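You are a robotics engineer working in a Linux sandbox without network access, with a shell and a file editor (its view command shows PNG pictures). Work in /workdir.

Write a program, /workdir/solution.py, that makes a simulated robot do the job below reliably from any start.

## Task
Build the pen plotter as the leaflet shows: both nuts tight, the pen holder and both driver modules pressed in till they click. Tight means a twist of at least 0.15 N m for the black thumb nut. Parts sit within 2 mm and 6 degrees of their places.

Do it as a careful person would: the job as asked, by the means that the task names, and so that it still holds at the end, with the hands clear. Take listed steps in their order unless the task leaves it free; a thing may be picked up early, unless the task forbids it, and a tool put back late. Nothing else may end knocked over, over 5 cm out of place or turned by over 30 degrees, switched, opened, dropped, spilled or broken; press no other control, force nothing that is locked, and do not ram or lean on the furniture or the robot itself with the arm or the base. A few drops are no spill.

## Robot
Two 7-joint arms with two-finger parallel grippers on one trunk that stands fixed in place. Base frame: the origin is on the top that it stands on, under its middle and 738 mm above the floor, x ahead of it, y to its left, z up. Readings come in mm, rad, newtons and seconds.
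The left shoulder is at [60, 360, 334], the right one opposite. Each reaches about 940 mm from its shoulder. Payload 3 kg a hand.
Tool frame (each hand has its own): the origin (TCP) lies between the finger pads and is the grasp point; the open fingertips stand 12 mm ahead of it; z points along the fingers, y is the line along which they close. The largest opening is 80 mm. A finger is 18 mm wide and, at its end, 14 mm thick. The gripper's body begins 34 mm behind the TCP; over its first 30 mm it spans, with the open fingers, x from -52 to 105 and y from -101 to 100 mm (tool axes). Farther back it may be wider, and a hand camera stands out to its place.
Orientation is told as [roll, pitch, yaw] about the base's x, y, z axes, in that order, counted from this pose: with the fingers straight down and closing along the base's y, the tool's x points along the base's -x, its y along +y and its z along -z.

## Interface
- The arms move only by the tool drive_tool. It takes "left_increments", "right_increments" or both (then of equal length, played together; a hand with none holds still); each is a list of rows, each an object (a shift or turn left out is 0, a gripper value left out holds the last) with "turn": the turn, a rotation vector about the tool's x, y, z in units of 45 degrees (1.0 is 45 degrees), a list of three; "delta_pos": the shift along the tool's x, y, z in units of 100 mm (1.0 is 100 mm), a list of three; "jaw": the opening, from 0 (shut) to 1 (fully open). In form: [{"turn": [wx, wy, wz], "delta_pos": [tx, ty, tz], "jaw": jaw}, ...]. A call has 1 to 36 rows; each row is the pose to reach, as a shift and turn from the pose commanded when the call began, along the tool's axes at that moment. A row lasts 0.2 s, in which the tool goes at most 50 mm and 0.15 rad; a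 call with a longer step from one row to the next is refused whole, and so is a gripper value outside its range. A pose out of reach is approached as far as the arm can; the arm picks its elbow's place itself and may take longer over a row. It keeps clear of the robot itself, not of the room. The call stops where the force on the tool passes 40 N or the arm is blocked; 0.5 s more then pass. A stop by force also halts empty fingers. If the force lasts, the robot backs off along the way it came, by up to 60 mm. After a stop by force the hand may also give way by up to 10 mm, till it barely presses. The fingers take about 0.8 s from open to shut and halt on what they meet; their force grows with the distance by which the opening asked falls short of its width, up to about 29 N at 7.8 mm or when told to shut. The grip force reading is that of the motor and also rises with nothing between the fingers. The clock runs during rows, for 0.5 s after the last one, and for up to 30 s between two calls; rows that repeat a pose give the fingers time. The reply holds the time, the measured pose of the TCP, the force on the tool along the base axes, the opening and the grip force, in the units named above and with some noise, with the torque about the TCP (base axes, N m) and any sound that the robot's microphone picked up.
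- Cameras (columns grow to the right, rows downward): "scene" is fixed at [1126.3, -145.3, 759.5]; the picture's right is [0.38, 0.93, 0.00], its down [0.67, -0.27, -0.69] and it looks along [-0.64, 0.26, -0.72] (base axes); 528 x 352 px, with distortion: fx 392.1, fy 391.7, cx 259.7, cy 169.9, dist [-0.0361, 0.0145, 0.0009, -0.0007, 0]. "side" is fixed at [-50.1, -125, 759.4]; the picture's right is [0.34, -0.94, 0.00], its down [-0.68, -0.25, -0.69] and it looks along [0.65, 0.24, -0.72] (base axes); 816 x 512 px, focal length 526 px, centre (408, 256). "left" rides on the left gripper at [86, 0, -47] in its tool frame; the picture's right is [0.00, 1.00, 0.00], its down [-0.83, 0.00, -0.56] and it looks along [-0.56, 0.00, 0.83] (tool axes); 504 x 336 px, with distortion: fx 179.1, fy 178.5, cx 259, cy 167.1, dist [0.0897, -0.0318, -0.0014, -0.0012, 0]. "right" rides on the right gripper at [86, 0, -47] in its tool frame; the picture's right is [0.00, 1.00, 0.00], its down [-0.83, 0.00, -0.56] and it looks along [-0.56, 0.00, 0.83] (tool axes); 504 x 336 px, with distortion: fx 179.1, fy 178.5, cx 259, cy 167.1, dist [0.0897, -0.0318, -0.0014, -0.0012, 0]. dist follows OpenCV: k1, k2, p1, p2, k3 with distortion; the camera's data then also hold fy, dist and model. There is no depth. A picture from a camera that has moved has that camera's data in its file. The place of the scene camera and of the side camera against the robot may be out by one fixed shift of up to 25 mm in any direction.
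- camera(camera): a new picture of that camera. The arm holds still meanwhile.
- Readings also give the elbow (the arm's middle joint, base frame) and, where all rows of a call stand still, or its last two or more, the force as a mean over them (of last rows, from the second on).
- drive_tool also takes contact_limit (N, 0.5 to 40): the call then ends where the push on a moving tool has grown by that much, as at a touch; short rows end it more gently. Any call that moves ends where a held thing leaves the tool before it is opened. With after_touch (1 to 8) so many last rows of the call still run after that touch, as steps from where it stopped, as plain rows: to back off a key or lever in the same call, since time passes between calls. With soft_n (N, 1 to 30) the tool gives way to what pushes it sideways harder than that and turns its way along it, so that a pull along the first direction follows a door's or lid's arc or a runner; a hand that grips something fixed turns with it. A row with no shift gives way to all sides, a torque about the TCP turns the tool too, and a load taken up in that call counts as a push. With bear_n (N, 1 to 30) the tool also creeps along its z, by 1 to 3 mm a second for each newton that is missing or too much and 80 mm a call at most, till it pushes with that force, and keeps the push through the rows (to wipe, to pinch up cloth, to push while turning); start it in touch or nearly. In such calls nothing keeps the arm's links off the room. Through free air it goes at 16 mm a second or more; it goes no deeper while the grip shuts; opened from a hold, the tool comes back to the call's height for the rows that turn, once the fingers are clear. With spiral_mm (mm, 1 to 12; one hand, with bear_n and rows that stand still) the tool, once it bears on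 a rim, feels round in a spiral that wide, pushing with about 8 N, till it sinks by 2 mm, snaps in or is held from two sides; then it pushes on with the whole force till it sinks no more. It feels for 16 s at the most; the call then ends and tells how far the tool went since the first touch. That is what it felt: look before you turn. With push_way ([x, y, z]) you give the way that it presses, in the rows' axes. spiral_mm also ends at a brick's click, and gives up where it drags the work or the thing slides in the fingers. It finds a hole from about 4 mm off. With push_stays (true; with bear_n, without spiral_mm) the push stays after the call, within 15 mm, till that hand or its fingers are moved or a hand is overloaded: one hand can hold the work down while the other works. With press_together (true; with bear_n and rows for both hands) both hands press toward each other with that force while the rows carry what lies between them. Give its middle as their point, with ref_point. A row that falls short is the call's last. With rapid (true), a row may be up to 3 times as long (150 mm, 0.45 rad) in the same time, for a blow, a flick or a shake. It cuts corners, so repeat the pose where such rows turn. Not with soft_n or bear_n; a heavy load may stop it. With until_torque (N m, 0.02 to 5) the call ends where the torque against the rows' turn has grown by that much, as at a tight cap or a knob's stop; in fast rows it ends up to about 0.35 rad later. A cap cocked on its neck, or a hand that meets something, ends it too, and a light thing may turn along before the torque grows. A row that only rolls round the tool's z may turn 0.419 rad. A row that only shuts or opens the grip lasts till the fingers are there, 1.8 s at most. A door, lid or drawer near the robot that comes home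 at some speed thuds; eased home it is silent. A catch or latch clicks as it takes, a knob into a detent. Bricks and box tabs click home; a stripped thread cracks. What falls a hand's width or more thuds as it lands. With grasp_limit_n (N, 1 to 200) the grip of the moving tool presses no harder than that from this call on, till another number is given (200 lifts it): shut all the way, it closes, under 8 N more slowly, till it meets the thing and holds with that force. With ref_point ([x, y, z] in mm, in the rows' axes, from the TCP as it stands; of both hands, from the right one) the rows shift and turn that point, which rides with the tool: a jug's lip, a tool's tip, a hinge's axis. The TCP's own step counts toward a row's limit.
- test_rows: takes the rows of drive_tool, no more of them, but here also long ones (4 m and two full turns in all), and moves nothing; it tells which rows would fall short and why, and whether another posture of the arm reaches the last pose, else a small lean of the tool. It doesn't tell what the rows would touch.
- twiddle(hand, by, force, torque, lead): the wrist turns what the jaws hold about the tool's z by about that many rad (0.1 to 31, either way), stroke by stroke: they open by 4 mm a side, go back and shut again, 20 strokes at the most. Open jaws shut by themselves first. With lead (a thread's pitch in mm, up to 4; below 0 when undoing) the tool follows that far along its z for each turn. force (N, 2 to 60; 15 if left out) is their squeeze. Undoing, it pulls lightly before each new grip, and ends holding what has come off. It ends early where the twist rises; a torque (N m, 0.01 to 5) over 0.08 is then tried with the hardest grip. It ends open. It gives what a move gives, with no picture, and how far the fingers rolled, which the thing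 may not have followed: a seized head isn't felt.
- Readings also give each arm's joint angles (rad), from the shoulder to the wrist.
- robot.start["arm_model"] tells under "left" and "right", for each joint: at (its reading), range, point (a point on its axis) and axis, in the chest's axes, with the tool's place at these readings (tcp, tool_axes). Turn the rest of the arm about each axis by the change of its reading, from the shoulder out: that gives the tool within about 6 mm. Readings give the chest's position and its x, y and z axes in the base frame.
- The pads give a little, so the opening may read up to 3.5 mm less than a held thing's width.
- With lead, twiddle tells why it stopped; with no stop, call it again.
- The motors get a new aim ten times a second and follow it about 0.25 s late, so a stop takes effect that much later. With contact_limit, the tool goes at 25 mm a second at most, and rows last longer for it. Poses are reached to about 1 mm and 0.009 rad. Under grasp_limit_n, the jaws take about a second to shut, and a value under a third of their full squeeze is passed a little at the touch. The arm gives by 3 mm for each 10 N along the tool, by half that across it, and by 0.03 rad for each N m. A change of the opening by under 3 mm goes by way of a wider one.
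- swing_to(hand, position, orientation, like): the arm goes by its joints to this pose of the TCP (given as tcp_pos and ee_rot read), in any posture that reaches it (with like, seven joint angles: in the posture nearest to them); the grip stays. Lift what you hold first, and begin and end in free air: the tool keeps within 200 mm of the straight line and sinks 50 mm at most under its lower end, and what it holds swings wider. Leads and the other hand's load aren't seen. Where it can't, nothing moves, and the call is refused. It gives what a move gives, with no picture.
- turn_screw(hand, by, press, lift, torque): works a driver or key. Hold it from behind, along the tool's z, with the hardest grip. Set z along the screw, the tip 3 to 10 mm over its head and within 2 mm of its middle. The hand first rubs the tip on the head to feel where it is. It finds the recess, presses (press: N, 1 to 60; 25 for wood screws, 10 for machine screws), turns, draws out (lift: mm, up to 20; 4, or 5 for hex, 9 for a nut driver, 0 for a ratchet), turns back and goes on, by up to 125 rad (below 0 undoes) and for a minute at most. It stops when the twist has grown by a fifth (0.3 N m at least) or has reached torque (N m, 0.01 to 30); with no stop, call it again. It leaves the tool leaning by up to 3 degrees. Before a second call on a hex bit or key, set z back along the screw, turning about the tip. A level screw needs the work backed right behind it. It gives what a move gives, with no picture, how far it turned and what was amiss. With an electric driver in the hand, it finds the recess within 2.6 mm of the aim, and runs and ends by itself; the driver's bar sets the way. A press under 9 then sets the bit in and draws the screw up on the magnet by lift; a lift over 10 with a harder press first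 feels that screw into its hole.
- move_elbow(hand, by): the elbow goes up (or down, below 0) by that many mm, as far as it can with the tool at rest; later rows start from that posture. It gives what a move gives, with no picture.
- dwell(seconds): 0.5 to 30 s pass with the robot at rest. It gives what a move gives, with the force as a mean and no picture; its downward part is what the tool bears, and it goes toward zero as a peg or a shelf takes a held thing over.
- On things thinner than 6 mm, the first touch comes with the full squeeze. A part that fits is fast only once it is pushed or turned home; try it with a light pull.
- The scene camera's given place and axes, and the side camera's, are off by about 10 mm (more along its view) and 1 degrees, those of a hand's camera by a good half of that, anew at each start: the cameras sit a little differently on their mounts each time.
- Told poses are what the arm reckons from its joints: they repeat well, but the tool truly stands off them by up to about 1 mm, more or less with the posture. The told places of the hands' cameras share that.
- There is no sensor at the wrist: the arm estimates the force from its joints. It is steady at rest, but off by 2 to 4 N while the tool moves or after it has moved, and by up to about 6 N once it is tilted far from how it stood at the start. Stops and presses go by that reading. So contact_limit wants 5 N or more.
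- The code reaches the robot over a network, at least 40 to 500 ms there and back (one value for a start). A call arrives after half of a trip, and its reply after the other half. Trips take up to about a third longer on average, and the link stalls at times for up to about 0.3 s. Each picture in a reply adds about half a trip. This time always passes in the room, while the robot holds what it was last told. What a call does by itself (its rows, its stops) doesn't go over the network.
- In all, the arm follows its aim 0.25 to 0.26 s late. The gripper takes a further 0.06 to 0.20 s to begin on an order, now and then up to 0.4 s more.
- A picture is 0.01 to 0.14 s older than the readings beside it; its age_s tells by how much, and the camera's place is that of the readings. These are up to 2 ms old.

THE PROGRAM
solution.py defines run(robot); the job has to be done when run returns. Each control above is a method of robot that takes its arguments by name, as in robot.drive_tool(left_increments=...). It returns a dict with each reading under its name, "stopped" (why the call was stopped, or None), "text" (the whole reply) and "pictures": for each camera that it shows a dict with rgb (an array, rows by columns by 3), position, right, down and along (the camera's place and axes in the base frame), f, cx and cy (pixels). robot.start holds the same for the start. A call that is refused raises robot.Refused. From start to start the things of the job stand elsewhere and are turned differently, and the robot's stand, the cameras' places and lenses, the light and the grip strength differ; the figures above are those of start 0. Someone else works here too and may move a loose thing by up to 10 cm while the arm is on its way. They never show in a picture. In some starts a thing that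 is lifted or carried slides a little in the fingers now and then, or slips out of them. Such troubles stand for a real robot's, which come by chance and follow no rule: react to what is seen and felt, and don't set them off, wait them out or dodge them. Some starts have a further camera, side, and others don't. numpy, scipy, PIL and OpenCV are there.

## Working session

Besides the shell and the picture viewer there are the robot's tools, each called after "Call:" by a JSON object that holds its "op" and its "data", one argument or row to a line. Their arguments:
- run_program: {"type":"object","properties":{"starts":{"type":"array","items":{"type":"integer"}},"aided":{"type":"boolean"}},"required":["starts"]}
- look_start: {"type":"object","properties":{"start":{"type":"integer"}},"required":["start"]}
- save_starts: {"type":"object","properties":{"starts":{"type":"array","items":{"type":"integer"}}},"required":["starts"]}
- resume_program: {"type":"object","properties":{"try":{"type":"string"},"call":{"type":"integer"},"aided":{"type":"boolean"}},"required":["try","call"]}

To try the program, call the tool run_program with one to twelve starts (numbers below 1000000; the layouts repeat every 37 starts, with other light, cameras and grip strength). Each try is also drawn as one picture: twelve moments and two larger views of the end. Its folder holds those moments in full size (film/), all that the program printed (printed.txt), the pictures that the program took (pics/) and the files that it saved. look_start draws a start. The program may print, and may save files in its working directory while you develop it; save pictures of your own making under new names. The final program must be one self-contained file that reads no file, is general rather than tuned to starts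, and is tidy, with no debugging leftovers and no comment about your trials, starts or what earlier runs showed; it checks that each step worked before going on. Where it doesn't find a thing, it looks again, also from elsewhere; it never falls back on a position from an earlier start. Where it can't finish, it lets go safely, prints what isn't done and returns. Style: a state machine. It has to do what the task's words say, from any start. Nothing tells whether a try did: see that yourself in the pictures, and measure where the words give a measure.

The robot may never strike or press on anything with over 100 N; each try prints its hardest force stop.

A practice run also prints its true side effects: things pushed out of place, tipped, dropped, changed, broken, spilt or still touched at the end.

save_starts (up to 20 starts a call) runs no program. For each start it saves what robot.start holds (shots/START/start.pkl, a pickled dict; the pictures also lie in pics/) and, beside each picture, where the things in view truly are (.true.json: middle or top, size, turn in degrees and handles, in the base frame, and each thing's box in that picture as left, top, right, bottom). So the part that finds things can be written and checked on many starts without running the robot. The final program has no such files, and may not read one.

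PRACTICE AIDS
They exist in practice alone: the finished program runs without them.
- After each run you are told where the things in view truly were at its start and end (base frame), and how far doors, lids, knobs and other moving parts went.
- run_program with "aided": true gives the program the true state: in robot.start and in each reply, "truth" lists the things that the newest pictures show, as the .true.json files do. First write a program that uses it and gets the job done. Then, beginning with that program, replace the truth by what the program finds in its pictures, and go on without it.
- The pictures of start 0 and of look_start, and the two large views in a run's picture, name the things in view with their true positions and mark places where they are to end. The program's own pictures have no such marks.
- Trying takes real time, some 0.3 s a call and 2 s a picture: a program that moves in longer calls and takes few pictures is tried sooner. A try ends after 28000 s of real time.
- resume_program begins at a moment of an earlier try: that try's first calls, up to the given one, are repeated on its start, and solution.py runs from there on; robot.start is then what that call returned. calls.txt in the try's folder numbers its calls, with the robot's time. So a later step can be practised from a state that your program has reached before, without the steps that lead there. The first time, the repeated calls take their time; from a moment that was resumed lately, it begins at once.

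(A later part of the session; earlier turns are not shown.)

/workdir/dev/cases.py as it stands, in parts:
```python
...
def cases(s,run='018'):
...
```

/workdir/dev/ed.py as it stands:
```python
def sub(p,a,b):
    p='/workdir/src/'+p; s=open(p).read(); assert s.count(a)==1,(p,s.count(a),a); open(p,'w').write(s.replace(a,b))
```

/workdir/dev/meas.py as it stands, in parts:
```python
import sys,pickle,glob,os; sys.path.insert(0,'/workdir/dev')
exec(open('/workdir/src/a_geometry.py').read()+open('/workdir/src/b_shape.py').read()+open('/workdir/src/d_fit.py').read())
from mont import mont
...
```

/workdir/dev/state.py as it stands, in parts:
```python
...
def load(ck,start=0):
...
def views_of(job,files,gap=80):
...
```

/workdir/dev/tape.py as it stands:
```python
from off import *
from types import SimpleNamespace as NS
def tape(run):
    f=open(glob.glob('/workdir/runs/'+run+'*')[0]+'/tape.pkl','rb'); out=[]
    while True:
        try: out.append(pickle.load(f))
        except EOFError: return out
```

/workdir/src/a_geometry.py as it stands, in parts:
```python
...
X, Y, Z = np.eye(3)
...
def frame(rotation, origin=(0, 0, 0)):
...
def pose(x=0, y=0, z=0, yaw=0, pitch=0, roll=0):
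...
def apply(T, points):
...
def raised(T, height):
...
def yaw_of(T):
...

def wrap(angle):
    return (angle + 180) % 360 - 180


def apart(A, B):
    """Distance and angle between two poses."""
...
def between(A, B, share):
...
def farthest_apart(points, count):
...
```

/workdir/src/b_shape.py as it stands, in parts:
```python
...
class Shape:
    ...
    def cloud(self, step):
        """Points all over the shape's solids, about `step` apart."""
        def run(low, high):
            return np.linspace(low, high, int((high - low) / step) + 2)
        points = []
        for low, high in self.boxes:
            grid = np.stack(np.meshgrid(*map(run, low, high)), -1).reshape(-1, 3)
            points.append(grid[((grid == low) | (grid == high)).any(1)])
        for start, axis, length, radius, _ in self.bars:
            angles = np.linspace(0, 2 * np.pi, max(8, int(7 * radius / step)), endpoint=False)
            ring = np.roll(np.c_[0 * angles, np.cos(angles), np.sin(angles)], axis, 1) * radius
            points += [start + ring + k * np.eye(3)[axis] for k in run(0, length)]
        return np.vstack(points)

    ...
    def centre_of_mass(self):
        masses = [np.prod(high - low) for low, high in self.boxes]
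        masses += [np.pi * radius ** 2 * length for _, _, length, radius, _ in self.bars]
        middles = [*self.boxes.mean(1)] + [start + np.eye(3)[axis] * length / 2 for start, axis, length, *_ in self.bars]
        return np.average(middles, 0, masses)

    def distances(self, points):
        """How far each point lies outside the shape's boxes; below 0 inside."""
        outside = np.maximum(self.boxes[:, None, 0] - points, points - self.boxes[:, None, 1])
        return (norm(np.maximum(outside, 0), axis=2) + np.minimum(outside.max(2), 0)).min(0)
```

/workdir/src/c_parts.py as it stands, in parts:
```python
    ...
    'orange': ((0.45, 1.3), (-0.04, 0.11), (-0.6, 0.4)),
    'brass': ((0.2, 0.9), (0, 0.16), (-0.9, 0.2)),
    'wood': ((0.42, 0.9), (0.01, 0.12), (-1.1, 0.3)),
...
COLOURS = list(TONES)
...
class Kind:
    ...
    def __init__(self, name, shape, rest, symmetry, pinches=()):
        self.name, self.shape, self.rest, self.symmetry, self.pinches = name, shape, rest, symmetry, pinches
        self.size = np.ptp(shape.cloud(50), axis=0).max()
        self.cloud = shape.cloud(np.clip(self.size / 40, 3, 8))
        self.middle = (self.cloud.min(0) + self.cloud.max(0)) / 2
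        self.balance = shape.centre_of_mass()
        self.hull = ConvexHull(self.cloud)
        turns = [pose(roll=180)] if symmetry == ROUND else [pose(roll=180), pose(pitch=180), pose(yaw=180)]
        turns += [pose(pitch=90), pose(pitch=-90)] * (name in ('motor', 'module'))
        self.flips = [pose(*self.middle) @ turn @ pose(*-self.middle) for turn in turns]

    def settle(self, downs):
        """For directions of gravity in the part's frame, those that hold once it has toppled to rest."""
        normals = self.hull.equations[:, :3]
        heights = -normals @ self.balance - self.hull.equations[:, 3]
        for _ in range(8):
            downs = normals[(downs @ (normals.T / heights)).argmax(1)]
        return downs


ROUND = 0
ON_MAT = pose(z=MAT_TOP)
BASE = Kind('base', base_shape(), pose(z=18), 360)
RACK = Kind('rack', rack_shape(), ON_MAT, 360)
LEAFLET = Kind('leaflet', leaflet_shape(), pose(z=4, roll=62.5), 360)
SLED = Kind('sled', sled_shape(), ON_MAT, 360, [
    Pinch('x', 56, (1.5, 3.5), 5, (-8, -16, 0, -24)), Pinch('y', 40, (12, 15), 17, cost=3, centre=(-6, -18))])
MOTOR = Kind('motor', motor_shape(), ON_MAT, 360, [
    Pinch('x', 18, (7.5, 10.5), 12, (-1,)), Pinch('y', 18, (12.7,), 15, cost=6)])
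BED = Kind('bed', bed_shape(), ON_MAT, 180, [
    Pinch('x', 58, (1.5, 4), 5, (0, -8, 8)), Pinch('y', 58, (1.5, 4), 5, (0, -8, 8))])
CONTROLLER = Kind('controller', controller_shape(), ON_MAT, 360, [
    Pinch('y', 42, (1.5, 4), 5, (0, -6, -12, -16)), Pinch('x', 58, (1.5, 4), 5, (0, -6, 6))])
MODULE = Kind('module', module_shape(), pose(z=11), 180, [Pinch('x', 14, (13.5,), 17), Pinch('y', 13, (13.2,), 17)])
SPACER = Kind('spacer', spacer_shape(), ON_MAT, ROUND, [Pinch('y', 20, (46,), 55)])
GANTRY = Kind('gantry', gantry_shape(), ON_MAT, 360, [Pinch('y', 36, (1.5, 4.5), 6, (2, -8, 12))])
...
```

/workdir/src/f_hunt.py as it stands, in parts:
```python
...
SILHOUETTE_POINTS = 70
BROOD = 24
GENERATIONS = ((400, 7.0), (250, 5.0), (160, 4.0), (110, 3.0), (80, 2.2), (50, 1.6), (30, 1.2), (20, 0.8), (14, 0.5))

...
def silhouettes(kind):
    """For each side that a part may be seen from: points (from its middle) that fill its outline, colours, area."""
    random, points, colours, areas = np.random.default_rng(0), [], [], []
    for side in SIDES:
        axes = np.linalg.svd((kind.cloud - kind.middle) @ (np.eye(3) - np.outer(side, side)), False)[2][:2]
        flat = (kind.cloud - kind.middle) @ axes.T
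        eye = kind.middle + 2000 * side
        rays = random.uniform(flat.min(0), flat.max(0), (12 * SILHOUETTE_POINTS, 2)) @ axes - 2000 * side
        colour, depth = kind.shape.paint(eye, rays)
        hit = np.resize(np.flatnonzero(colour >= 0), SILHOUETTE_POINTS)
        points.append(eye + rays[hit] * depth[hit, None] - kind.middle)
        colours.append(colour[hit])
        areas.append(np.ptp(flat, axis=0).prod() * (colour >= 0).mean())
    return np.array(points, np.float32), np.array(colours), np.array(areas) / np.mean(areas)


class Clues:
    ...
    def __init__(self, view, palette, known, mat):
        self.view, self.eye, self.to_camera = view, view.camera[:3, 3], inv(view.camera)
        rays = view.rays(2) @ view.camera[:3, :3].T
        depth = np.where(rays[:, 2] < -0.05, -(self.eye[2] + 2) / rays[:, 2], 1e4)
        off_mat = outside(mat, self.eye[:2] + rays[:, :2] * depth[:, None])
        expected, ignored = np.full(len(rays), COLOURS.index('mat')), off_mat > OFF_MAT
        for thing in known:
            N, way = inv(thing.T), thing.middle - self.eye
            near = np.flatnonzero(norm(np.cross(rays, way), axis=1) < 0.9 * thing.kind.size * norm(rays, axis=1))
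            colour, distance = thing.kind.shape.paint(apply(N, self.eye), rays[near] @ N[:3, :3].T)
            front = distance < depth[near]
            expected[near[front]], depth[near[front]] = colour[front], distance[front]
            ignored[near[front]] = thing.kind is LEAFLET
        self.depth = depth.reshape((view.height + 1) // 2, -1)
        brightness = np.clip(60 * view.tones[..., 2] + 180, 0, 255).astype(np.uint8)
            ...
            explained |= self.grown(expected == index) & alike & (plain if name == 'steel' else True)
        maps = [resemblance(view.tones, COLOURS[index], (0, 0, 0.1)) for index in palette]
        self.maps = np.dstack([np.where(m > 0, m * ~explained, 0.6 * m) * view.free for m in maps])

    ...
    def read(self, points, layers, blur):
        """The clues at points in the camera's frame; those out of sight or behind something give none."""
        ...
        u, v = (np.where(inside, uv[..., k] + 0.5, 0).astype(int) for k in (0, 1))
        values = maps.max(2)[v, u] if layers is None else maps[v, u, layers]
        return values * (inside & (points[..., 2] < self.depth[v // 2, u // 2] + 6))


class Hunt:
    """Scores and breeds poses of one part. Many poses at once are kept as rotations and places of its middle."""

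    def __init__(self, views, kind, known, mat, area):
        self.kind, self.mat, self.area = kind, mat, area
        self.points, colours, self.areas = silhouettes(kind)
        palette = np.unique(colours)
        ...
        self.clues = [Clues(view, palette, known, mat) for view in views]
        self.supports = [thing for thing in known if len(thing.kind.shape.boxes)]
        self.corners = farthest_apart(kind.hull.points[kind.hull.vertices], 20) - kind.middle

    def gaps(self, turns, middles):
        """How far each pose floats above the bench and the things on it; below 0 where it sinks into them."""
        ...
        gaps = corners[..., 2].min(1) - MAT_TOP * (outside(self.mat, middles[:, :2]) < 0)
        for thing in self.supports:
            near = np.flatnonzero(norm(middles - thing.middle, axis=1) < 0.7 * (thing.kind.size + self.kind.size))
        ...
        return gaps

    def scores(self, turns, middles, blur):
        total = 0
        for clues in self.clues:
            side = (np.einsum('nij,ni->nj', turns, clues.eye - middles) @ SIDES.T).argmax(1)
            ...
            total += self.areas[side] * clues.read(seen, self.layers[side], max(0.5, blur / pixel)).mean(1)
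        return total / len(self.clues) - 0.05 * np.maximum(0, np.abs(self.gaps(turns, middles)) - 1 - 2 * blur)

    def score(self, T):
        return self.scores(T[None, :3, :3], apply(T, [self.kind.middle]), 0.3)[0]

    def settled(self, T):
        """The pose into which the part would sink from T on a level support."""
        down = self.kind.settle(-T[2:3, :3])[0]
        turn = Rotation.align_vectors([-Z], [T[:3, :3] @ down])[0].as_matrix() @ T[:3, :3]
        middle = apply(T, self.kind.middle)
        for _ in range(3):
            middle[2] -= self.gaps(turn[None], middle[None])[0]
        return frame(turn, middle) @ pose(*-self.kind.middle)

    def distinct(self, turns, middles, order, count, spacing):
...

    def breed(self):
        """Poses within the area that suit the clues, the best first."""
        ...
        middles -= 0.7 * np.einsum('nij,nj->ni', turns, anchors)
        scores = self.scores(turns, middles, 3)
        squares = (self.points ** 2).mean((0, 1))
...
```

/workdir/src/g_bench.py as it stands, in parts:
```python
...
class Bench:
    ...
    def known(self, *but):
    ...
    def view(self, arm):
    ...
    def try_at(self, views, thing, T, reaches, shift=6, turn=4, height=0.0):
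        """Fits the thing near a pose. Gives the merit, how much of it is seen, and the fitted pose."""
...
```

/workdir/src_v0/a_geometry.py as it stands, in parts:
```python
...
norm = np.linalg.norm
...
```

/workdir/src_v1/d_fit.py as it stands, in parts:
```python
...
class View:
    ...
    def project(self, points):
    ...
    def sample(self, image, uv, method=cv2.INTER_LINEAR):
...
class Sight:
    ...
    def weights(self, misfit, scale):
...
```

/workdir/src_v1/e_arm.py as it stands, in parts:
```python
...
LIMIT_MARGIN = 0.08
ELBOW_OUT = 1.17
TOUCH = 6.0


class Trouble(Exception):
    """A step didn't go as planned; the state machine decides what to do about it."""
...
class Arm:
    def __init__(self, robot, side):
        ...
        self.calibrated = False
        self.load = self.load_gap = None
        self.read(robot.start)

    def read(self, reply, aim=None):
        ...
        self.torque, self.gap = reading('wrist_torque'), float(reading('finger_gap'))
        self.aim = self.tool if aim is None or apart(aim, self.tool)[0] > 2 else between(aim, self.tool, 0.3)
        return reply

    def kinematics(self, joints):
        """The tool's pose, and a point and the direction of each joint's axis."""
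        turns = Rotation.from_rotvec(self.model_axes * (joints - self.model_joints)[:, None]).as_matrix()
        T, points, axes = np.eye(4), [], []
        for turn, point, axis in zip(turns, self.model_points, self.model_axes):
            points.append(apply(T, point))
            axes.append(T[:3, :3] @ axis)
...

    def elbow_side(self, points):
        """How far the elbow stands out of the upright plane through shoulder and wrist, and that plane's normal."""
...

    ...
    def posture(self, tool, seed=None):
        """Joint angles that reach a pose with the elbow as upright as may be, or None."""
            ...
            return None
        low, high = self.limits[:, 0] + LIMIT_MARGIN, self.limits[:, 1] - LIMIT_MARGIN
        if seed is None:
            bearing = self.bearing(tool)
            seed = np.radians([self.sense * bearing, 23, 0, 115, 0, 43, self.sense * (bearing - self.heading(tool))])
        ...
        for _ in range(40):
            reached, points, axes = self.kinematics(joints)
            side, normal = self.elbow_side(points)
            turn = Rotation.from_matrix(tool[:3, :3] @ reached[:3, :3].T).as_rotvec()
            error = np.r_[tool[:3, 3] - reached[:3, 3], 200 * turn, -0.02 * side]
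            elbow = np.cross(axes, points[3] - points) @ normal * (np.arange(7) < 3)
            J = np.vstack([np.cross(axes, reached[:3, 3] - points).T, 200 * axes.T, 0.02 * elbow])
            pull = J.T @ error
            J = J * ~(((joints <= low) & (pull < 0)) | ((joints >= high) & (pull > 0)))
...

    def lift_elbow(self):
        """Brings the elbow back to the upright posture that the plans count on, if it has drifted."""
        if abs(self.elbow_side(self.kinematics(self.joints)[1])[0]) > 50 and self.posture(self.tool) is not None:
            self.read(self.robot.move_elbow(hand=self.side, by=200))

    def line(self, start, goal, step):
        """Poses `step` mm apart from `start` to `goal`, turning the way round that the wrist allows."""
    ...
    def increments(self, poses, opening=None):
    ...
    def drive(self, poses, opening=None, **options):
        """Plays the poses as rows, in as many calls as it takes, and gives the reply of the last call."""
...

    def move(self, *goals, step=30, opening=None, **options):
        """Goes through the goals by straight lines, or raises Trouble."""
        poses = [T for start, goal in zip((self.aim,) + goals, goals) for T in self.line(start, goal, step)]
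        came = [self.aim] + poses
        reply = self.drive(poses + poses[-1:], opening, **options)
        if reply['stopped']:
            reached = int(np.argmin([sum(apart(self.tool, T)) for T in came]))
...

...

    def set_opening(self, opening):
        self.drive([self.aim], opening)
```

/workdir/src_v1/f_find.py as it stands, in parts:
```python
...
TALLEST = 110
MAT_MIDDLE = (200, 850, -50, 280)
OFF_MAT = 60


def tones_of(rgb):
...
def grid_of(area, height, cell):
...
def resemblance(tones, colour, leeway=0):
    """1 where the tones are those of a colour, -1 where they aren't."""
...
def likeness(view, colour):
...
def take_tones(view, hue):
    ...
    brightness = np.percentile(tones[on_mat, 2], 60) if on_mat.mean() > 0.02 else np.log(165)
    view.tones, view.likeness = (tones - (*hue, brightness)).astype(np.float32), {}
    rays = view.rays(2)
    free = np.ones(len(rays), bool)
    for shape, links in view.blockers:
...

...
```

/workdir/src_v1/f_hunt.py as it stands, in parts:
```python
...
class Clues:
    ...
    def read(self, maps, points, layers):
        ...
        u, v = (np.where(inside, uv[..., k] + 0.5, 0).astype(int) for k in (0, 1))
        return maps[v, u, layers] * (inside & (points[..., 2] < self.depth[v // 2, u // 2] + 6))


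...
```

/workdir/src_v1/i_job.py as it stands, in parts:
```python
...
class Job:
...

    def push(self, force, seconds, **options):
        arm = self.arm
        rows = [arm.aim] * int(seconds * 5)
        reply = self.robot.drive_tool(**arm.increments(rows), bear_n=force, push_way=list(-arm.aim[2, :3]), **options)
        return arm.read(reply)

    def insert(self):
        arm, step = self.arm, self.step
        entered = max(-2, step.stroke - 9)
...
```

```bash
cd /workdir; cp -r src src_v2; cd dev; python3 - <<'E'
from ed import sub
sub('b_shape.py','''        """How far each point lies outside the shape's boxes; below 0 inside."""
        outside = np.maximum(self.boxes[:, None, 0] - points, points - self.boxes[:, None, 1])
        return (norm(np.maximum(outside, 0), axis=2) + np.minimum(outside.max(2), 0)).min(0)
''','''        """How far each point lies outside the shape; below 0 inside."""
        beyond = np.maximum(self.boxes[:, None, 0] - points, points - self.boxes[:, None, 1])
        for start, axis, length, radius, _ in self.bars:
            along, across = (points - start)[:, axis], norm(np.delete(points - start, axis, 1), axis=1)
            beyond = np.concatenate([beyond, [np.c_[across - radius, -along, along - length]]])
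        return (norm(np.maximum(beyond, 0), axis=2) + np.minimum(beyond.max(2), 0)).min(0)
''')
sub('b_shape.py','''        middles = [*self.boxes.mean(1)] + [start + np.eye(3)[axis] * length / 2 for start, axis, length, *_ in self.bars]
''','''        middles = [*self.boxes.mean(1)]
        middles += [start + np.eye(3)[axis] * length / 2 for start, axis, length, *_ in self.bars]
''')
sub('b_shape.py','max(8, int(7 * radius / step))','4 * max(3, int(2 * radius / step))')
sub('f_find.py','''    view.tones, view.likeness = (tones - (*hue, brightness)).astype(np.float32), {}
''','''    view.tones, view.likeness = (tones - (*hue, brightness)).astype(np.float32), {}
    view.tones[(view.rgb.max(2) > 252) & (view.rgb.min(2) > 225)] = GLARE
''')
sub('f_find.py','OFF_MAT = 60\n','OFF_MAT = 60\nGLARE = (0.08, 0, 0.4)\n')
sub('f_hunt.py','''        hit = np.resize(np.flatnonzero(colour >= 0), SILHOUETTE_POINTS)
''','''        weights = (colour >= 0) * np.where(np.isin(colour, TELLING), 3, 1)
        hit = np.searchsorted(np.cumsum(weights), np.linspace(0.5, weights.sum() - 0.5, SILHOUETTE_POINTS))
''')
sub('f_hunt.py',"np.ptp(flat, axis=0).prod() * (colour >= 0).mean()","np.ptp(flat, axis=0).prod() * weights.mean()")
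sub('f_hunt.py',"BROOD = 24\n","TELLING = [COLOURS.index(colour) for colour in ('orange', 'brass', 'red')]\nBROOD = 24\n")
sub('f_hunt.py',"""        maps = [resemblance(view.tones, COLOURS[index], (0, 0, 0.1)) for index in palette]
""","""        maps = [resemblance(view.tones, COLOURS[index], (0, 0, 0.45 if COLOURS[index] == 'white' else 0.1))
                for index in palette]
""")
sub('f_hunt.py',"self.supports = [thing for thing in known if len(thing.kind.shape.boxes)]","self.supports = known")
E
export OMP_NUM_THREADS=1 OPENBLAS_NUM_THREADS=1; (python3 h1.py 4 > /tmp/h4.txt 2>&1 & python3 h1.py 7 > /tmp/h7.txt 2>&1; wait; python3 h1.py 11 > /tmp/h11.txt 2>&1); cat /tmp/h4.txt /tmp/h7.txt /tmp/h11.txt
```

```text
sled q 0.93 score 1.20 [ 0.47 -0.26 -0.5 ] tilt 0/0 yaw -11/-11 8.9s
controller q 0.83 score 0.87 [0.22 0.31 0.38] tilt 23/23 yaw -19/-19 10.4s
motor q 0.80 score 0.85 [ 0.01 -0.59 -0.35] tilt 180/180 yaw -42/-42 8.0s
spacer q 0.95 score 1.11 [ 0.23 -0.16 -0.88] tilt 90/90 yaw -104/-104 5.6s
nut q 0.88 score 1.01 [-0.11 -0.12 -0.59] tilt 180/180 yaw 62/-89 5.9s
module q 0.84 score 0.79 [-0.35 -0.29 -0.26] tilt 90/93 yaw -76/-76 7.1s
pen q 0.95 score 1.08 [-0.01 -0.58 -0.1 ] tilt 87/87 yaw 85/79 10.2s
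module q 0.84 score 0.72 [-0.29 -0.06 -0.47] tilt 90/90 yaw 68/68 6.3s
nut q 0.90 score 1.14 [-0.37 -0.86 -0.58] tilt 180/180 yaw -74/76 6.9s
motor q 0.33 score 0.56 [  7.52 -16.21   1.6 ] tilt 162/18 yaw 26/8 8.6s
sled q 0.89 score 1.12 [ 1.15 -1.18 -0.52] tilt 0/0 yaw 60/60 9.6s
bed q 0.94 score 1.11 [ 1.29  0.24 -0.23] tilt 0/0 yaw -164/-164 9.6s
controller q 0.91 score 0.73 [ 0.73 -0.35  0.05] tilt 13/13 yaw -172/-172 10.0s
spacer q 0.92 score 0.75 [ 0.89 -0.37 -0.1 ] tilt 0/0 yaw -132/-119 4.5s
nut q 0.94 score 1.18 [ 1.06 -0.12 -0.43] tilt 0/0 yaw 51/90 5.5s
module q 0.94 score 0.81 [ 1.33 -0.18 -0.33] tilt 90/93 yaw -102/-102 8.4s
pen q 0.95 score 1.08 [ 0.22  0.2  -0.12] tilt 87/87 yaw -111/71 6.0s
module q 0.92 score 0.80 [ 0.6  -0.29 -0.23] tilt 90/90 yaw -129/50 9.5s
nut q 0.95 score 1.13 [ 0.69  0.19 -0.86] tilt 180/180 yaw 170/169 6.2s
motor q 0.48 score 0.55 [-51.57 -11.69   5.38] tilt 158/0 yaw 97/-168 5.7s
spacer q 0.90 score 1.09 [ 0.99 -0.7  -0.03] tilt 90/90 yaw 24/24 10.1s
gantry q 0.91 score 1.09 [ 0.18 -0.16 -0.01] tilt 0/0 yaw -22/-22 11.1s
sled q 0.91 score 1.06 [ 0.51 -0.64 -0.67] tilt 0/0 yaw -6/-6 7.9s
bed q 0.95 score 0.96 [ 0.45  0.66 -0.15] tilt 0/0 yaw 22/-159 7.9s
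controller q 0.88 score 0.87 [0.7  0.65 0.  ] tilt 0/0 yaw -1/-1 8.2s
motor q 0.84 score 1.03 [ 1.09 -0.54 -0.29] tilt 0/0 yaw 134/134 5.6s
nut q 0.93 score 1.14 [-0.13  0.21 -0.6 ] tilt 180/180 yaw 178/28 3.2s
holder q 0.90 score 0.73 [ 0.04 -0.26  0.4 ] tilt 90/90 yaw -52/155 5.3s
pen q 0.96 score 1.14 [0.27 0.23 0.02] tilt 87/87 yaw -46/131 7.5s
module q 0.91 score 0.84 [ 0.17  0.33 -0.99] tilt 90/90 yaw -32/148 6.0s
nut q 0.95 score 1.15 [ 1.07  0.18 -0.45] tilt 180/180 yaw -78/-31 3.9s
motor q 0.73 score 0.90 [-13.19  -9.77  11.25] tilt 20/0 yaw 12/133 6.4s
spacer q 0.85 score 1.04 [1.03 0.29 0.  ] tilt 90/90 yaw -90/91 7.7s
gantry q 0.86 score 1.32 [0.95 0.04 0.69] tilt 164/162 yaw 3/3 12.7s
```

```bash
cd /workdir/dev; cat h2.py; export OMP_NUM_THREADS=1 OPENBLAS_NUM_THREADS=1; python3 - <<'E'
from cases import cases
for s in (4,7,11):
    for i,c in enumerate(cases(s)):
        if c['kind']=='motor': print(s,i,c['true'],len(c['near']))
E
```

```text
from state import *
from cases import cases
ims=[]
for s,k in eval(sys.argv[1]):
    C=cases(s); J=load(glob.glob(C[0]['dir']+'/ck/*')[0]); B=J.bench
    for c in C[:k+1]:
        th=B.things[c['index']]; th.lost=True
        if not c['near']: continue
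        near=views_of(J,c['near']); t=c['true']; x,y,_=t['centre']
        key='/tmp/h_%d_%d.pkl'%(s,c['calls'][0])
        if c is not C[k] and os.path.exists(key): T=pickle.load(open(key,'rb'))
        else:
            VERBOSE[0]=c is C[k]; T,q,sc=B.hunt(near,th,(x-50,x+50,y-50,y+50)); pickle.dump(T,open(key,'wb'))
        if c is C[k]:
            print(t); S=B.sights(near,th,[T]); [x.match(1.5) for x in S]; h=70; H=Hunt(near,th.kind,B.known(th),B.mat,None)
            for v in near: ims.append(cv2.resize(draw(v,S,4,(259-h,168-h,259+h,168+h)),(260,260),interpolation=cv2.INTER_AREA))
            for cl in H.clues:
                m=np.dstack([cl.maps[...,i%cl.maps.shape[2]] for i in range(3)]); ims.append(cv2.resize(np.clip(127+127*m,0,255).astype(np.uint8)[168-h:168+h,259-h:259+h][::-1,::-1],(260,260)))
        th.T=T; th.lost=False
cv2.imwrite('../v/see.png',mont(ims,6))
4 2 {'name': 'sled motor', 'centre': [558.0, 167.0, 27.0], 'size': [18.0, 68.0, 18.0], 'yaw': -42.0, 'tilt': 180, 'foot_top_z': [18.0, 36.0]} 3
4 9 {'name': 'sled motor', 'centre': [325.0, 13.0, 13.0], 'size': [18.0, 68.0, 18.0], 'yaw': 8.0, 'tilt': 18, 'foot_top_z': [-6.0, 33.0]} 3
7 3 {'name': 'sled motor', 'centre': [212.0, -798.0, -729.0], 'size': [18.0, 68.0, 18.0], 'yaw': 70.0, 'tilt': 90, 'foot_top_z': [-738.0, -720.0]} 0
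7 10 {'name': 'sled motor', 'centre': [294.0, 44.0, 11.0], 'size': [18.0, 68.0, 18.0], 'yaw': -168.0, 'tilt': 0, 'foot_top_z': [2.0, 20.0]} 3
11 3 {'name': 'sled motor', 'centre': [316.0, 38.0, 11.0], 'size': [18.0, 68.0, 18.0], 'yaw': 134.0, 'tilt': 0, 'foot_top_z': [2.0, 20.0]} 3
11 9 {'name': 'sled motor', 'centre': [316.0, 34.0, 11.0], 'size': [18.0, 68.0, 18.0], 'yaw': 133.0, 'tilt': 0, 'foot_top_z': [2.0, 20.0]} 3
```

```bash
cd /workdir/dev; export OMP_NUM_THREADS=1 OPENBLAS_NUM_THREADS=1; rm -f /tmp/h_*.pkl; python3 h2.py "[(4,9),(7,10),(11,9)]" 2>&1 | tail -30; python3 -c "
from cases import cases
for s,k in ((11,3),(11,9)): print(cases(s)[k]['index'])"
```

```text
     hunt motor 0.56 -154 0 0.33 [332.52  -3.21  14.6 ] [-0.27 -0.13 -0.95]
     hunt motor 0.42 -182 1 0.30 [334.27  -2.7   11.23] [-1. -0.  0.]
     hunt motor 0.50 -190 0 0.21 [390.35 -69.19  10.25] [ 0.02  0.07 -1.  ]
     hunt motor 0.49 -198 1 0.29 [331.28  -3.76  10.44] [-1. -0.  0.]
     hunt motor 0.58 -209 0 0.28 [330.61  -3.8    9.4 ] [-0.97  0.06 -0.23]
     hunt motor 0.48 -206 0 0.26 [334.77  -2.84  19.49] [-0.05 -0.24 -0.97]
{'name': 'sled motor', 'centre': [325.0, 13.0, 13.0], 'size': [18.0, 68.0, 18.0], 'yaw': 8.0, 'tilt': 18, 'foot_top_z': [-6.0, 33.0]}
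     hunt motor 0.55 -16 0 0.48 [242.43  32.31  16.38] [-0.36 -0.12 -0.93]
     hunt motor 0.52 -29 1 0.47 [235.02  32.58  10.42] [-0.  0. -1.]
     hunt motor 0.02 -13 1 0.48 [254.27  32.31  21.16] [ 0.  0. -1.]
     hunt motor 0.45 -28 0 0.47 [253.01  32.43  15.15] [ 0.47 -0.06 -0.88]
     hunt motor 0.53 -38 1 0.45 [267.09  33.9   10.39] [ 0.  0. -1.]
     hunt motor 0.42 -39 1 0.45 [254.77  32.61  17.52] [-1.  0.  0.]
{'name': 'sled motor', 'centre': [294.0, 44.0, 11.0], 'size': [18.0, 68.0, 18.0], 'yaw': -168.0, 'tilt': 0, 'foot_top_z': [2.0, 20.0]}
     hunt motor 0.90 240 0 0.73 [302.81  24.23  22.25] [ 0.01 -0.34  0.94]
     hunt motor 0.90 212 0 0.71 [302.55  24.3   22.41] [-0.07 -0.33  0.94]
     hunt motor 0.57 205 0 0.72 [303.72  24.14  22.93] [ 0.93 -0.37 -0.01]
     hunt motor 0.57 171 0 0.67 [302.71  23.99  23.79] [ 0.03 -0.38 -0.92]
     hunt motor 0.49 150 0 0.67 [301.78  23.71  23.24] [-0.93 -0.36 -0.05]
     hunt motor 0.57 121 0 0.61 [304.46  25.28  25.36] [ 0.27 -0.34  0.9 ]
{'name': 'sled motor', 'centre': [316.0, 34.0, 11.0], 'size': [18.0, 68.0, 18.0], 'yaw': 133.0, 'tilt': 0, 'foot_top_z': [2.0, 20.0]}
14
15
```

View /workdir/v/see.png

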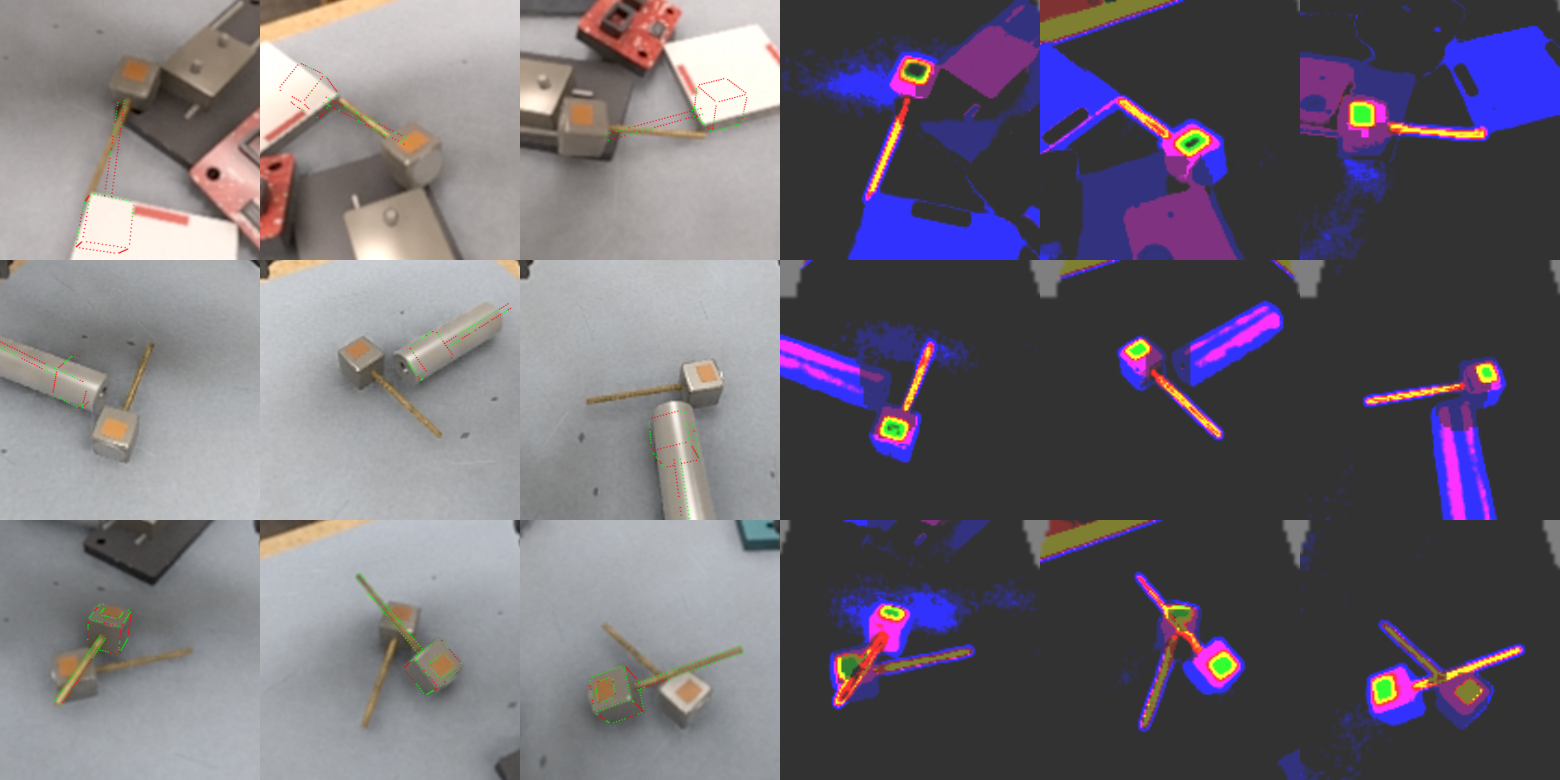

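```bash
cd /workdir/dev; python3 - <<'E'
from ed import sub
sub('f_hunt.py','''        values = maps.max(2)[v, u] if layers is None else maps[v, u, layers]
        return values * (inside & (points[..., 2] < self.depth[v // 2, u // 2] + 6))
''','''        return maps[v, u, layers] * (inside & (points[..., 2] < self.depth[v // 2, u // 2] + 6))
''')
s=open('/workdir/src/f_hunt.py').read()
a=s.index('    def breed(self):'); b=s.index('        scores = self.scores(turns, middles, 3)')
s=s[:a]+'''    def seeds(self, count, random):
        """Poses turned at random, each with one of its points at a place that shows this point's colour."""
        cell = max(2.5, (self.area[1] - self.area[0]) / 170)
        cells = np.vstack([grid_of(self.area, z, cell).reshape(-1, 3) for z in np.arange(4, TALLEST + 20, cell)])
        for place in self.ruled_out:
            cells = cells[norm(cells[:, :2] - place[:2], axis=1) > self.kind.size / 2 + 10]
        anchors = random.integers(self.layers.size, size=count)
        layers, places = self.layers.ravel()[anchors], np.zeros((count, 3))
        for layer in np.unique(layers):
            support = np.mean([clues.read(apply(clues.to_camera, cells), layer, 1) for clues in self.clues], 0)
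            support = np.maximum(support - cells[:, 2] / 1000, 1e-3) ** 5
            places[layers == layer] = random.choice(cells, (layers == layer).sum(), p=support / support.sum())
        turns = Rotation.random(count, random).as_matrix()
        return turns, places - np.einsum('nij,nj->ni', turns, self.points.reshape(-1, 3)[anchors])

    def breed(self):
        """Poses within the area that suit the clues, the best first."""
        random = np.random.default_rng(0)
        turns, middles = self.seeds(2 * GENERATIONS[0][0] * BROOD, random)
'''+s[b:]
s=s.replace('''    def __init__(self, views, kind, known, mat, area):
        self.kind, self.mat, self.area = kind, mat, area
''','''    def __init__(self, views, kind, known, mat, area, ruled_out=()):
        self.kind, self.mat, self.area, self.ruled_out = kind, mat, area, ruled_out
''')
open('/workdir/src/f_hunt.py','w').write(s)
E
export OMP_NUM_THREADS=1 OPENBLAS_NUM_THREADS=1; (python3 h1.py 4 > /tmp/h4.txt 2>&1 & python3 h1.py 7 > /tmp/h7.txt 2>&1; wait; python3 h1.py 11 > /tmp/h11.txt 2>&1); cat /tmp/h4.txt /tmp/h7.txt /tmp/h11.txt
```

```text
sled q 0.93 score 1.21 [ 0.47 -0.26 -0.5 ] tilt 0/0 yaw -11/-11 11.1s
controller q 0.82 score 0.87 [0.21 0.31 0.39] tilt 23/23 yaw -19/-19 11.0s
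motor q 0.81 score 0.85 [-0.06 -0.48  0.06] tilt 179/180 yaw -42/-42 8.3s
spacer q 0.93 score 1.12 [ 0.26 -0.2  -0.31] tilt 90/90 yaw 76/-104 6.3s
nut q 0.89 score 1.05 [-0.14 -0.1  -0.56] tilt 180/180 yaw -63/-89 7.8s
module q 0.84 score 0.79 [-0.38 -0.31 -0.26] tilt 90/93 yaw -76/-76 9.3s
pen q 0.94 score 1.02 [-0.02 -0.58 -0.08] tilt 87/87 yaw 77/79 12.4s
module q 0.84 score 0.73 [-0.29 -0.07 -0.47] tilt 90/90 yaw 68/68 7.5s
nut q 0.89 score 1.13 [-0.37 -0.85 -0.59] tilt 180/180 yaw 83/76 8.9s
motor q 0.34 score 0.50 [  4.72 -16.72  -2.8 ] tilt 90/18 yaw 78/8 12.3s
sled q 0.89 score 1.12 [ 1.15 -1.18 -0.52] tilt 0/0 yaw 60/60 10.6s
bed q 0.93 score 1.11 [ 1.29  0.24 -0.23] tilt 0/0 yaw -164/-164 11.4s
controller q 0.91 score 0.73 [ 0.73 -0.35  0.05] tilt 13/13 yaw -172/-172 11.2s
spacer q 0.94 score 0.74 [ 0.92 -0.39 -0.07] tilt 0/0 yaw 86/-119 6.1s
nut q 0.94 score 1.18 [ 1.06 -0.11 -0.42] tilt 0/0 yaw 33/90 6.6s
module q 0.94 score 0.81 [ 1.33 -0.18 -0.33] tilt 90/93 yaw -102/-102 10.3s
pen q 0.96 score 1.04 [ 0.21  0.21 -0.13] tilt 87/87 yaw -126/71 7.4s
module q 0.91 score 0.78 [ 0.67 -0.23 -0.1 ] tilt 90/90 yaw -128/50 12.2s
nut q 0.95 score 1.16 [ 0.7   0.21 -0.85] tilt 180/180 yaw 25/169 8.3s
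motor q 0.49 score 0.54 [-54.12 -12.29  -0.48] tilt 90/0 yaw -161/-168 7.9s
spacer q 0.91 score 1.06 [ 1.03 -0.77 -0.01] tilt 90/90 yaw 24/24 13.4s
gantry q 0.92 score 1.09 [ 0.18 -0.15 -0.01] tilt 0/0 yaw -22/-22 13.0s
sled q 0.91 score 1.06 [ 0.51 -0.64 -0.67] tilt 0/0 yaw -6/-6 9.3s
bed q 0.95 score 0.96 [ 0.45  0.66 -0.15] tilt 0/0 yaw 22/-159 9.1s
controller q 0.88 score 0.87 [ 0.7   0.66 -0.01] tilt 0/0 yaw -1/-1 9.7s
motor q 0.85 score 1.03 [ 1.11 -0.53 -0.28] tilt 0/0 yaw 134/134 7.5s
nut q 0.94 score 1.14 [-0.15  0.22 -0.6 ] tilt 180/180 yaw 103/28 4.5s
holder q 0.90 score 0.73 [ 0.04 -0.25  0.4 ] tilt 90/90 yaw -56/155 6.5s
pen q 0.95 score 1.14 [0.27 0.24 0.02] tilt 87/87 yaw -46/131 9.2s
module q 0.90 score 0.84 [ 0.17  0.32 -1.  ] tilt 90/90 yaw -32/148 8.3s
nut q 0.95 score 1.17 [ 1.08  0.17 -0.46] tilt 180/180 yaw -20/-31 4.2s
motor q 0.74 score 0.90 [-13.19  -9.78  11.25] tilt 20/0 yaw 12/133 8.7s
spacer q 0.88 score 1.00 [ 1.03  0.29 -0.22] tilt 90/90 yaw 91/91 9.9s
gantry q 0.87 score 1.32 [0.99 0.04 0.73] tilt 164/162 yaw 3/3 15.8s
```

```bash
cd /workdir/dev; export OMP_NUM_THREADS=1 OPENBLAS_NUM_THREADS=1; cat > h3.py <<'E'
from state import *
from cases import cases
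s,k=7,10
C=cases(s); J=load(glob.glob(C[0]['dir']+'/ck/*')[0]); B=J.bench
for c in C[:k]:
    th=B.things[c['index']]; th.lost=True
    key='/tmp/h_%d_%d.pkl'%(s,c['calls'][0])
    if os.path.exists(key): th.T=pickle.load(open(key,'rb')); th.lost=False
c=C[k]; th=B.things[c['index']]; th.lost=True; near=views_of(J,c['near']); x,y,_=c['true']['centre']
T=pose(x+1,y,2,-168)@pose(0,24.5)
q,sh,T=B.try_at(near,th,T,(6,4,2.5,1.5)); print(q,sh)
H=Hunt(near,th.kind,B.known(th),B.mat,(x-50,x+50,y-50,y+50))
mid=apply(T,[th.kind.middle])
for blur in (0.3,1,2,3): print(blur,H.scores(T[None,:3,:3],mid,blur))
orig=H.scores
def spy(turns,middles,blur):
    sc=orig(turns,middles,blur); d=norm(middles-mid,axis=1); ang=np.degrees(np.arccos(np.clip(turns[:,:,1]@T[:3,1],-1,1)))
    ok=(d<10)&(ang<20); order=np.argsort(-sc); rank=np.flatnonzero(ok[order])
    print('blur %.1f best %.2f  n %d near-true %d best rank %s score %.2f'%(blur,sc.max(),len(sc),ok.sum(),rank[:3],sc[ok].max() if ok.any() else 0)); return sc
H.scores=spy; H.breed()
E
python3 h3.py
```

```text
0.907103825136612 0.85
0.3 [0.47]
1 [0.45]
2 [0.35]
3 [0.21]
blur 3.0 best 0.48  n 19200 near-true 44 best rank [1571 1894 1970] score 0.10
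blur 2.8 best 0.51  n 9600 near-true 0 best rank [] score 0.00
blur 2.0 best 0.60  n 6000 near-true 0 best rank [] score 0.00
blur 1.6 best 0.67  n 3840 near-true 0 best rank [] score 0.00
blur 1.2 best 0.70  n 2640 near-true 0 best rank [] score 0.00
blur 0.9 best 0.71  n 1920 near-true 0 best rank [] score 0.00
blur 0.6 best 0.73  n 1200 near-true 0 best rank [] score 0.00
blur 0.5 best 0.76  n 720 near-true 0 best rank [] score 0.00
blur 0.3 best 0.77  n 480 near-true 0 best rank [] score 0.00
blur 0.2 best 0.80  n 336 near-true 0 best rank [] score 0.00
```

```bash
cd /workdir/dev; export OMP_NUM_THREADS=1 OPENBLAS_NUM_THREADS=1; python3 - <<'E'
from ed import sub
sub('c_parts.py',"'brass': ((0.2, 0.9), (0, 0.16), (-0.9, 0.2)),","'brass': ((0.3, 1.2), (0.02, 0.22), (-1.1, 0.2)),")
E
cat >> h3.py <<'E'
for v in near:
    uv,_=v.project(apply(T,[(0,-y,10) for y in (20,30,40,50)]+[(0,2,17.3),(0,-6,17.3),(8,0,8),(-8,0,8)])); print(v.sample(v.tones,uv[None])[0].round(2).tolist())
far=views_of(J,c['far'])
for v in far:
    uv,_=v.project(apply(T,[(0,-y,10) for y in (20,30,40,50)]+[(0,2,17.3)])); print(v.sample(v.tones,uv[None])[0].round(2).tolist())
E
python3 h3.py | sed 's/\([0-9]\.[0-9][0-9]\)[0-9]*/\1/g'
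```

```text
0.90 0.85
0.3 [0.46]
1 [0.41]
2 [0.3]
3 [0.17]
blur 3.0 best 0.37  n 19200 near-true 51 best rank [1799 2099 2163] score 0.02
blur 2.8 best 0.42  n 9600 near-true 0 best rank [] score 0.00
blur 2.0 best 0.45  n 6000 near-true 0 best rank [] score 0.00
blur 1.6 best 0.48  n 3840 near-true 0 best rank [] score 0.00
blur 1.2 best 0.51  n 2640 near-true 0 best rank [] score 0.00
blur 0.9 best 0.51  n 1920 near-true 0 best rank [] score 0.00
blur 0.6 best 0.52  n 1200 near-true 0 best rank [] score 0.00
blur 0.5 best 0.53  n 720 near-true 0 best rank [] score 0.00
blur 0.3 best 0.53  n 480 near-true 0 best rank [] score 0.00
blur 0.2 best 0.53  n 336 near-true 0 best rank [] score 0.00
[[0.62, 0.10, -0.50], [0.63, 0.11, -0.56], [0.62, 0.10, -0.57], [0.61, 0.10, -0.64], [1.19, 0.10, -0.31], [0.27, 0.02, -0.33], [0.61, 0.02, -0.25], [0.12, 0.00, -0.50]]
[[0.69, 0.11, -0.62], [0.64, 0.10, -0.54], [0.72, 0.14, -0.68], [0.68, 0.11, -0.55], [1.09, 0.05, -0.52], [0.23, 0.02, -0.31], [0.23, 0.01, -0.33], [0.11, 0.01, -0.80]]
[[0.62, 0.10, -0.56], [0.64, 0.11, -0.60], [0.62, 0.10, -0.61], [0.61, 0.10, -0.68], [0.94, 0.03, -0.14], [0.18, 0.01, 0.15], [0.11, 0.02, -0.80], [0.30, 0.00, 0.10]]
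[[0.37, 0.05, -0.54], [0.37, 0.05, -0.41], [0.38, 0.05, -0.36], [0.37, 0.05, -0.41], [0.75, 0.01, -0.05]]
[[0.44, 0.05, -0.50], [0.43, 0.05, -0.46], [0.43, 0.07, -0.49], [0.40, 0.07, -0.40], [1.02, 0.07, -0.23]]
[[0.37, 0.05, -0.49], [0.37, 0.05, -0.40], [0.37, 0.05, -0.51], [0.34, 0.05, -0.46], [1.11, 0.07, -0.37]]
```

```bash
cd /workdir/dev; python3 - <<'E'
from ed import sub
# ---- geometry
sub('a_geometry.py','''def wrap(angle):''','''def unit(vector):
    return vector / norm(vector)


def wrap(angle):''')
# ---- parts
sub('c_parts.py','''    def settle(self, downs):
        """For directions of gravity in the part's frame, those that hold once it has toppled to rest."""
        normals = self.hull.equations[:, :3]
        heights = -normals @ self.balance - self.hull.equations[:, 3]
        for _ in range(8):
            downs = normals[(downs @ (normals.T / heights)).argmax(1)]
        return downs
''','''    def settle(self, downs):
        """For directions of gravity in the part's frame, those that hold once it has toppled to rest."""
        normals = self.hull.equations[:, :3]
        heights = -normals @ self.balance - self.hull.equations[:, 3]
        for _ in range(6):
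            downs = normals[(downs @ (normals.T / heights)).argmax(1)]
        return downs

    def toppled(self, T):
        """The pose to which it tips from T on a level surface."""
        down = T[:3, :3] @ self.settle(-T[2:3, :3])[0]
        corners = apply(T, self.corners)
        pivot = corners[corners[:, 2].argmin()]
        T = frame(Rotation.align_vectors([-Z], [down])[0].as_matrix(), pivot) @ pose(*-pivot) @ T
        return raised(T, pivot[2] - apply(T, self.corners)[:, 2].min())

    def stands(self, T):
        """Whether it stands on its foot in the pose T."""
        return max(T[2, 2], -T[2, :3] @ self.settle(-Z[None])[0]) > np.cos(np.radians(2.5))

    def turns(self, T):
        """The turns about its own axis that leave it looking as it does in the pose T."""
        return np.arange(0, 360, self.symmetry) if self.symmetry else np.arange(0, 360, 15) - yaw_of(T)
''')
sub('c_parts.py','''        self.hull = ConvexHull(self.cloud)
''','''        self.hull = ConvexHull(self.cloud)
        self.corners = self.cloud[self.hull.vertices]
''')
sub('f_hunt.py',"farthest_apart(kind.hull.points[kind.hull.vertices], 20)","farthest_apart(kind.corners, 20)")
sub('f_hunt.py','''        down = self.kind.settle(-T[2:3, :3])[0]
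        turn = Rotation.align_vectors([-Z], [T[:3, :3] @ down])[0].as_matrix() @ T[:3, :3]
        middle = apply(T, self.kind.middle)
''','''        turn, middle = self.kind.toppled(T)[:3, :3], apply(T, self.kind.middle)
''')
sub('f_hunt.py','''    def scores(self, turns, middles, blur):
        total = 0
''','''    def likeness(self, turns, middles, blur):
        """How well each pose suits the clues."""
        total = 0
''')
sub('f_hunt.py','''        return total / len(self.clues) - 0.05 * np.maximum(0, np.abs(self.gaps(turns, middles)) - 1 - 2 * blur)

    def score(self, T):
        return self.scores(T[None, :3, :3], apply(T, [self.kind.middle]), 0.3)[0]
''','''        return total / len(self.clues)

    def scores(self, turns, middles, blur):
        afloat = np.maximum(0, np.abs(self.gaps(turns, middles)) - 1 - 2 * blur)
        return self.likeness(turns, middles, blur) - 0.05 * afloat - self.is_ruled_out(middles)

    def score(self, T, borne=False):
        """The score of one pose; `borne` says that something is known to hold the part there."""
        return (self.likeness if borne else self.scores)(T[None, :3, :3], apply(T, [self.kind.middle]), 0.3)[0]

    def is_ruled_out(self, points):
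        places = np.reshape(self.ruled_out, (-1, 3))
        return (norm(points[:, None, :2] - places[:, :2], axis=2) < 10 + self.kind.size / 4).any(1)
''')
sub('f_hunt.py','''        for place in self.ruled_out:
            cells = cells[norm(cells[:, :2] - place[:2], axis=1) > self.kind.size / 2 + 10]
''','''        cells = cells[~self.is_ruled_out(cells)]
''')
sub('f_hunt.py','''        self.supports = known
''','''        self.known = known
''')
sub('f_hunt.py',"for thing in self.supports:","for thing in self.known:")

# ---- arm
sub('e_arm.py','''ELBOW_OUT = 1.17
''','''ELBOW_OUT = 1.17
LEAST_BEND = 0.15
''')
sub('e_arm.py','''        self.load = self.load_gap = None
''','''        self.load = self.load_gap = None
        self.heard = ''
''')
sub('e_arm.py','''        self.aim = self.tool if aim is None or apart(aim, self.tool)[0] > 2 else between(aim, self.tool, 0.3)
        return reply
''','''        self.aim = self.tool if aim is None or apart(aim, self.tool)[0] > 2 else between(aim, self.tool, 0.3)
        self.heard += str(reply.get('heard') or '')
        if self.load and not self.holds():
            raise Trouble(f'the {self.load.kind.name} has left the fingers')
        return reply

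    def holds(self):
        return self.load is not None and abs(self.gap - self.load_gap) < 2.5
''')
sub('e_arm.py','''    def elbow_side(self, points):''','''    def linearised(self, joints, tool):
        """What is missing to a pose, its derivative by the joints, and the joints' points and axes."""
        reached, points, axes = self.kinematics(joints)
        turn = Rotation.from_matrix(tool[:3, :3] @ reached[:3, :3].T).as_rotvec()
        J = np.vstack([np.cross(axes, reached[:3, 3] - points).T, 200 * axes.T])
        return np.r_[tool[:3, 3] - reached[:3, 3], 200 * turn], J, points, axes

    def elbow_side(self, points):''')
sub('e_arm.py','''            reached, points, axes = self.kinematics(joints)
            side, normal = self.elbow_side(points)
            turn = Rotation.from_matrix(tool[:3, :3] @ reached[:3, :3].T).as_rotvec()
            error = np.r_[tool[:3, 3] - reached[:3, 3], 200 * turn, -0.02 * side]
            elbow = np.cross(axes, points[3] - points) @ normal * (np.arange(7) < 3)
            J = np.vstack([np.cross(axes, reached[:3, 3] - points).T, 200 * axes.T, 0.02 * elbow])
''','''            error, J, points, axes = self.linearised(joints, tool)
            side, normal = self.elbow_side(points)
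            elbow = np.cross(axes, points[3] - points) @ normal * (np.arange(7) < 3)
            error, J = np.r_[error, -0.02 * side], np.vstack([J, 0.02 * elbow])
''')
sub('e_arm.py','''        low, high = self.limits[:, 0] + LIMIT_MARGIN, self.limits[:, 1] - LIMIT_MARGIN
''','''        low, high = self.limits[:, 0] + LIMIT_MARGIN, self.limits[:, 1] - LIMIT_MARGIN
        low[5] = LEAST_BEND
''')
sub('e_arm.py','''        if abs(self.elbow_side(self.kinematics(self.joints)[1])[0]) > 50 and self.posture(self.tool) is not None:
            self.read(self.robot.move_elbow(hand=self.side, by=200))
''','''        if abs(self.elbow_side(self.kinematics(self.joints)[1])[0]) > 40:
            self.read(self.robot.move_elbow(hand=self.side, by=200))

    def steady(self, poses):
        """Through how many of the poses the arm can go, by least turns of its joints, before its elbow strays."""
        joints = self.joints
        for count, tool in enumerate(poses):
            for _ in range(3):
                error, J, points, _ = self.linearised(joints, tool)
                joints = joints + J.T @ np.linalg.solve(J @ J.T + np.eye(6), error)
            side = self.elbow_side(points)[0]
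            if count >= 3 and (abs(side) > 85 or side > 40 and points[3, 1] / self.shoulder[1] > ELBOW_OUT):
                return count
        return len(poses)
''')
sub('e_arm.py','''    def move(self, *goals, step=30, opening=None, **options):
        """Goes through the goals by straight lines, or raises Trouble."""
        poses = [T for start, goal in zip((self.aim,) + goals, goals) for T in self.line(start, goal, step)]
        came = [self.aim] + poses
        reply = self.drive(poses + poses[-1:], opening, **options)
''','''    def lines(self, corners, step):
        return [T for start, goal in zip(corners, corners[1:]) for T in self.line(start, goal, step)]

    def move(self, *goals, step=30, opening=None):
        """Goes through the goals by straight lines, or raises Trouble."""
        poses = self.lines([self.aim, *goals], step)
        came = [self.aim] + poses
        reply = self.drive(poses + poses[-1:], opening)
''')
sub('e_arm.py','''    def set_opening(self, opening):
        self.drive([self.aim], opening)
''','''    def push(self, force, seconds, **options):
        """Bears straight down with a force."""
        rows = self.increments([self.aim] * int(5 * seconds))
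        self.read(self.robot.drive_tool(**rows, bear_n=force, push_way=(-self.aim[2, :3]).tolist(), **options))

    def set_opening(self, opening):
        self.drive([self.aim], opening)
''')
E
grep -n "posture" ../src/*.py | head -20
```

```text
../src/e_arm.py:101:    def posture(self, tool, seed=None):
../src/e_arm.py:128:        """Brings the elbow back to the upright posture that the plans count on, if it has drifted."""
../src/h_plan.py:70:    joints = arm.posture(tool) if room > 2.5 else None
../src/h_plan.py:71:    if joints is None or arm.posture(raised(tool, rise), joints) is None or arm_clearance(arm, joints, cloud) < 12:
../src/h_plan.py:192:        joints = arm.posture(T, joints)
```

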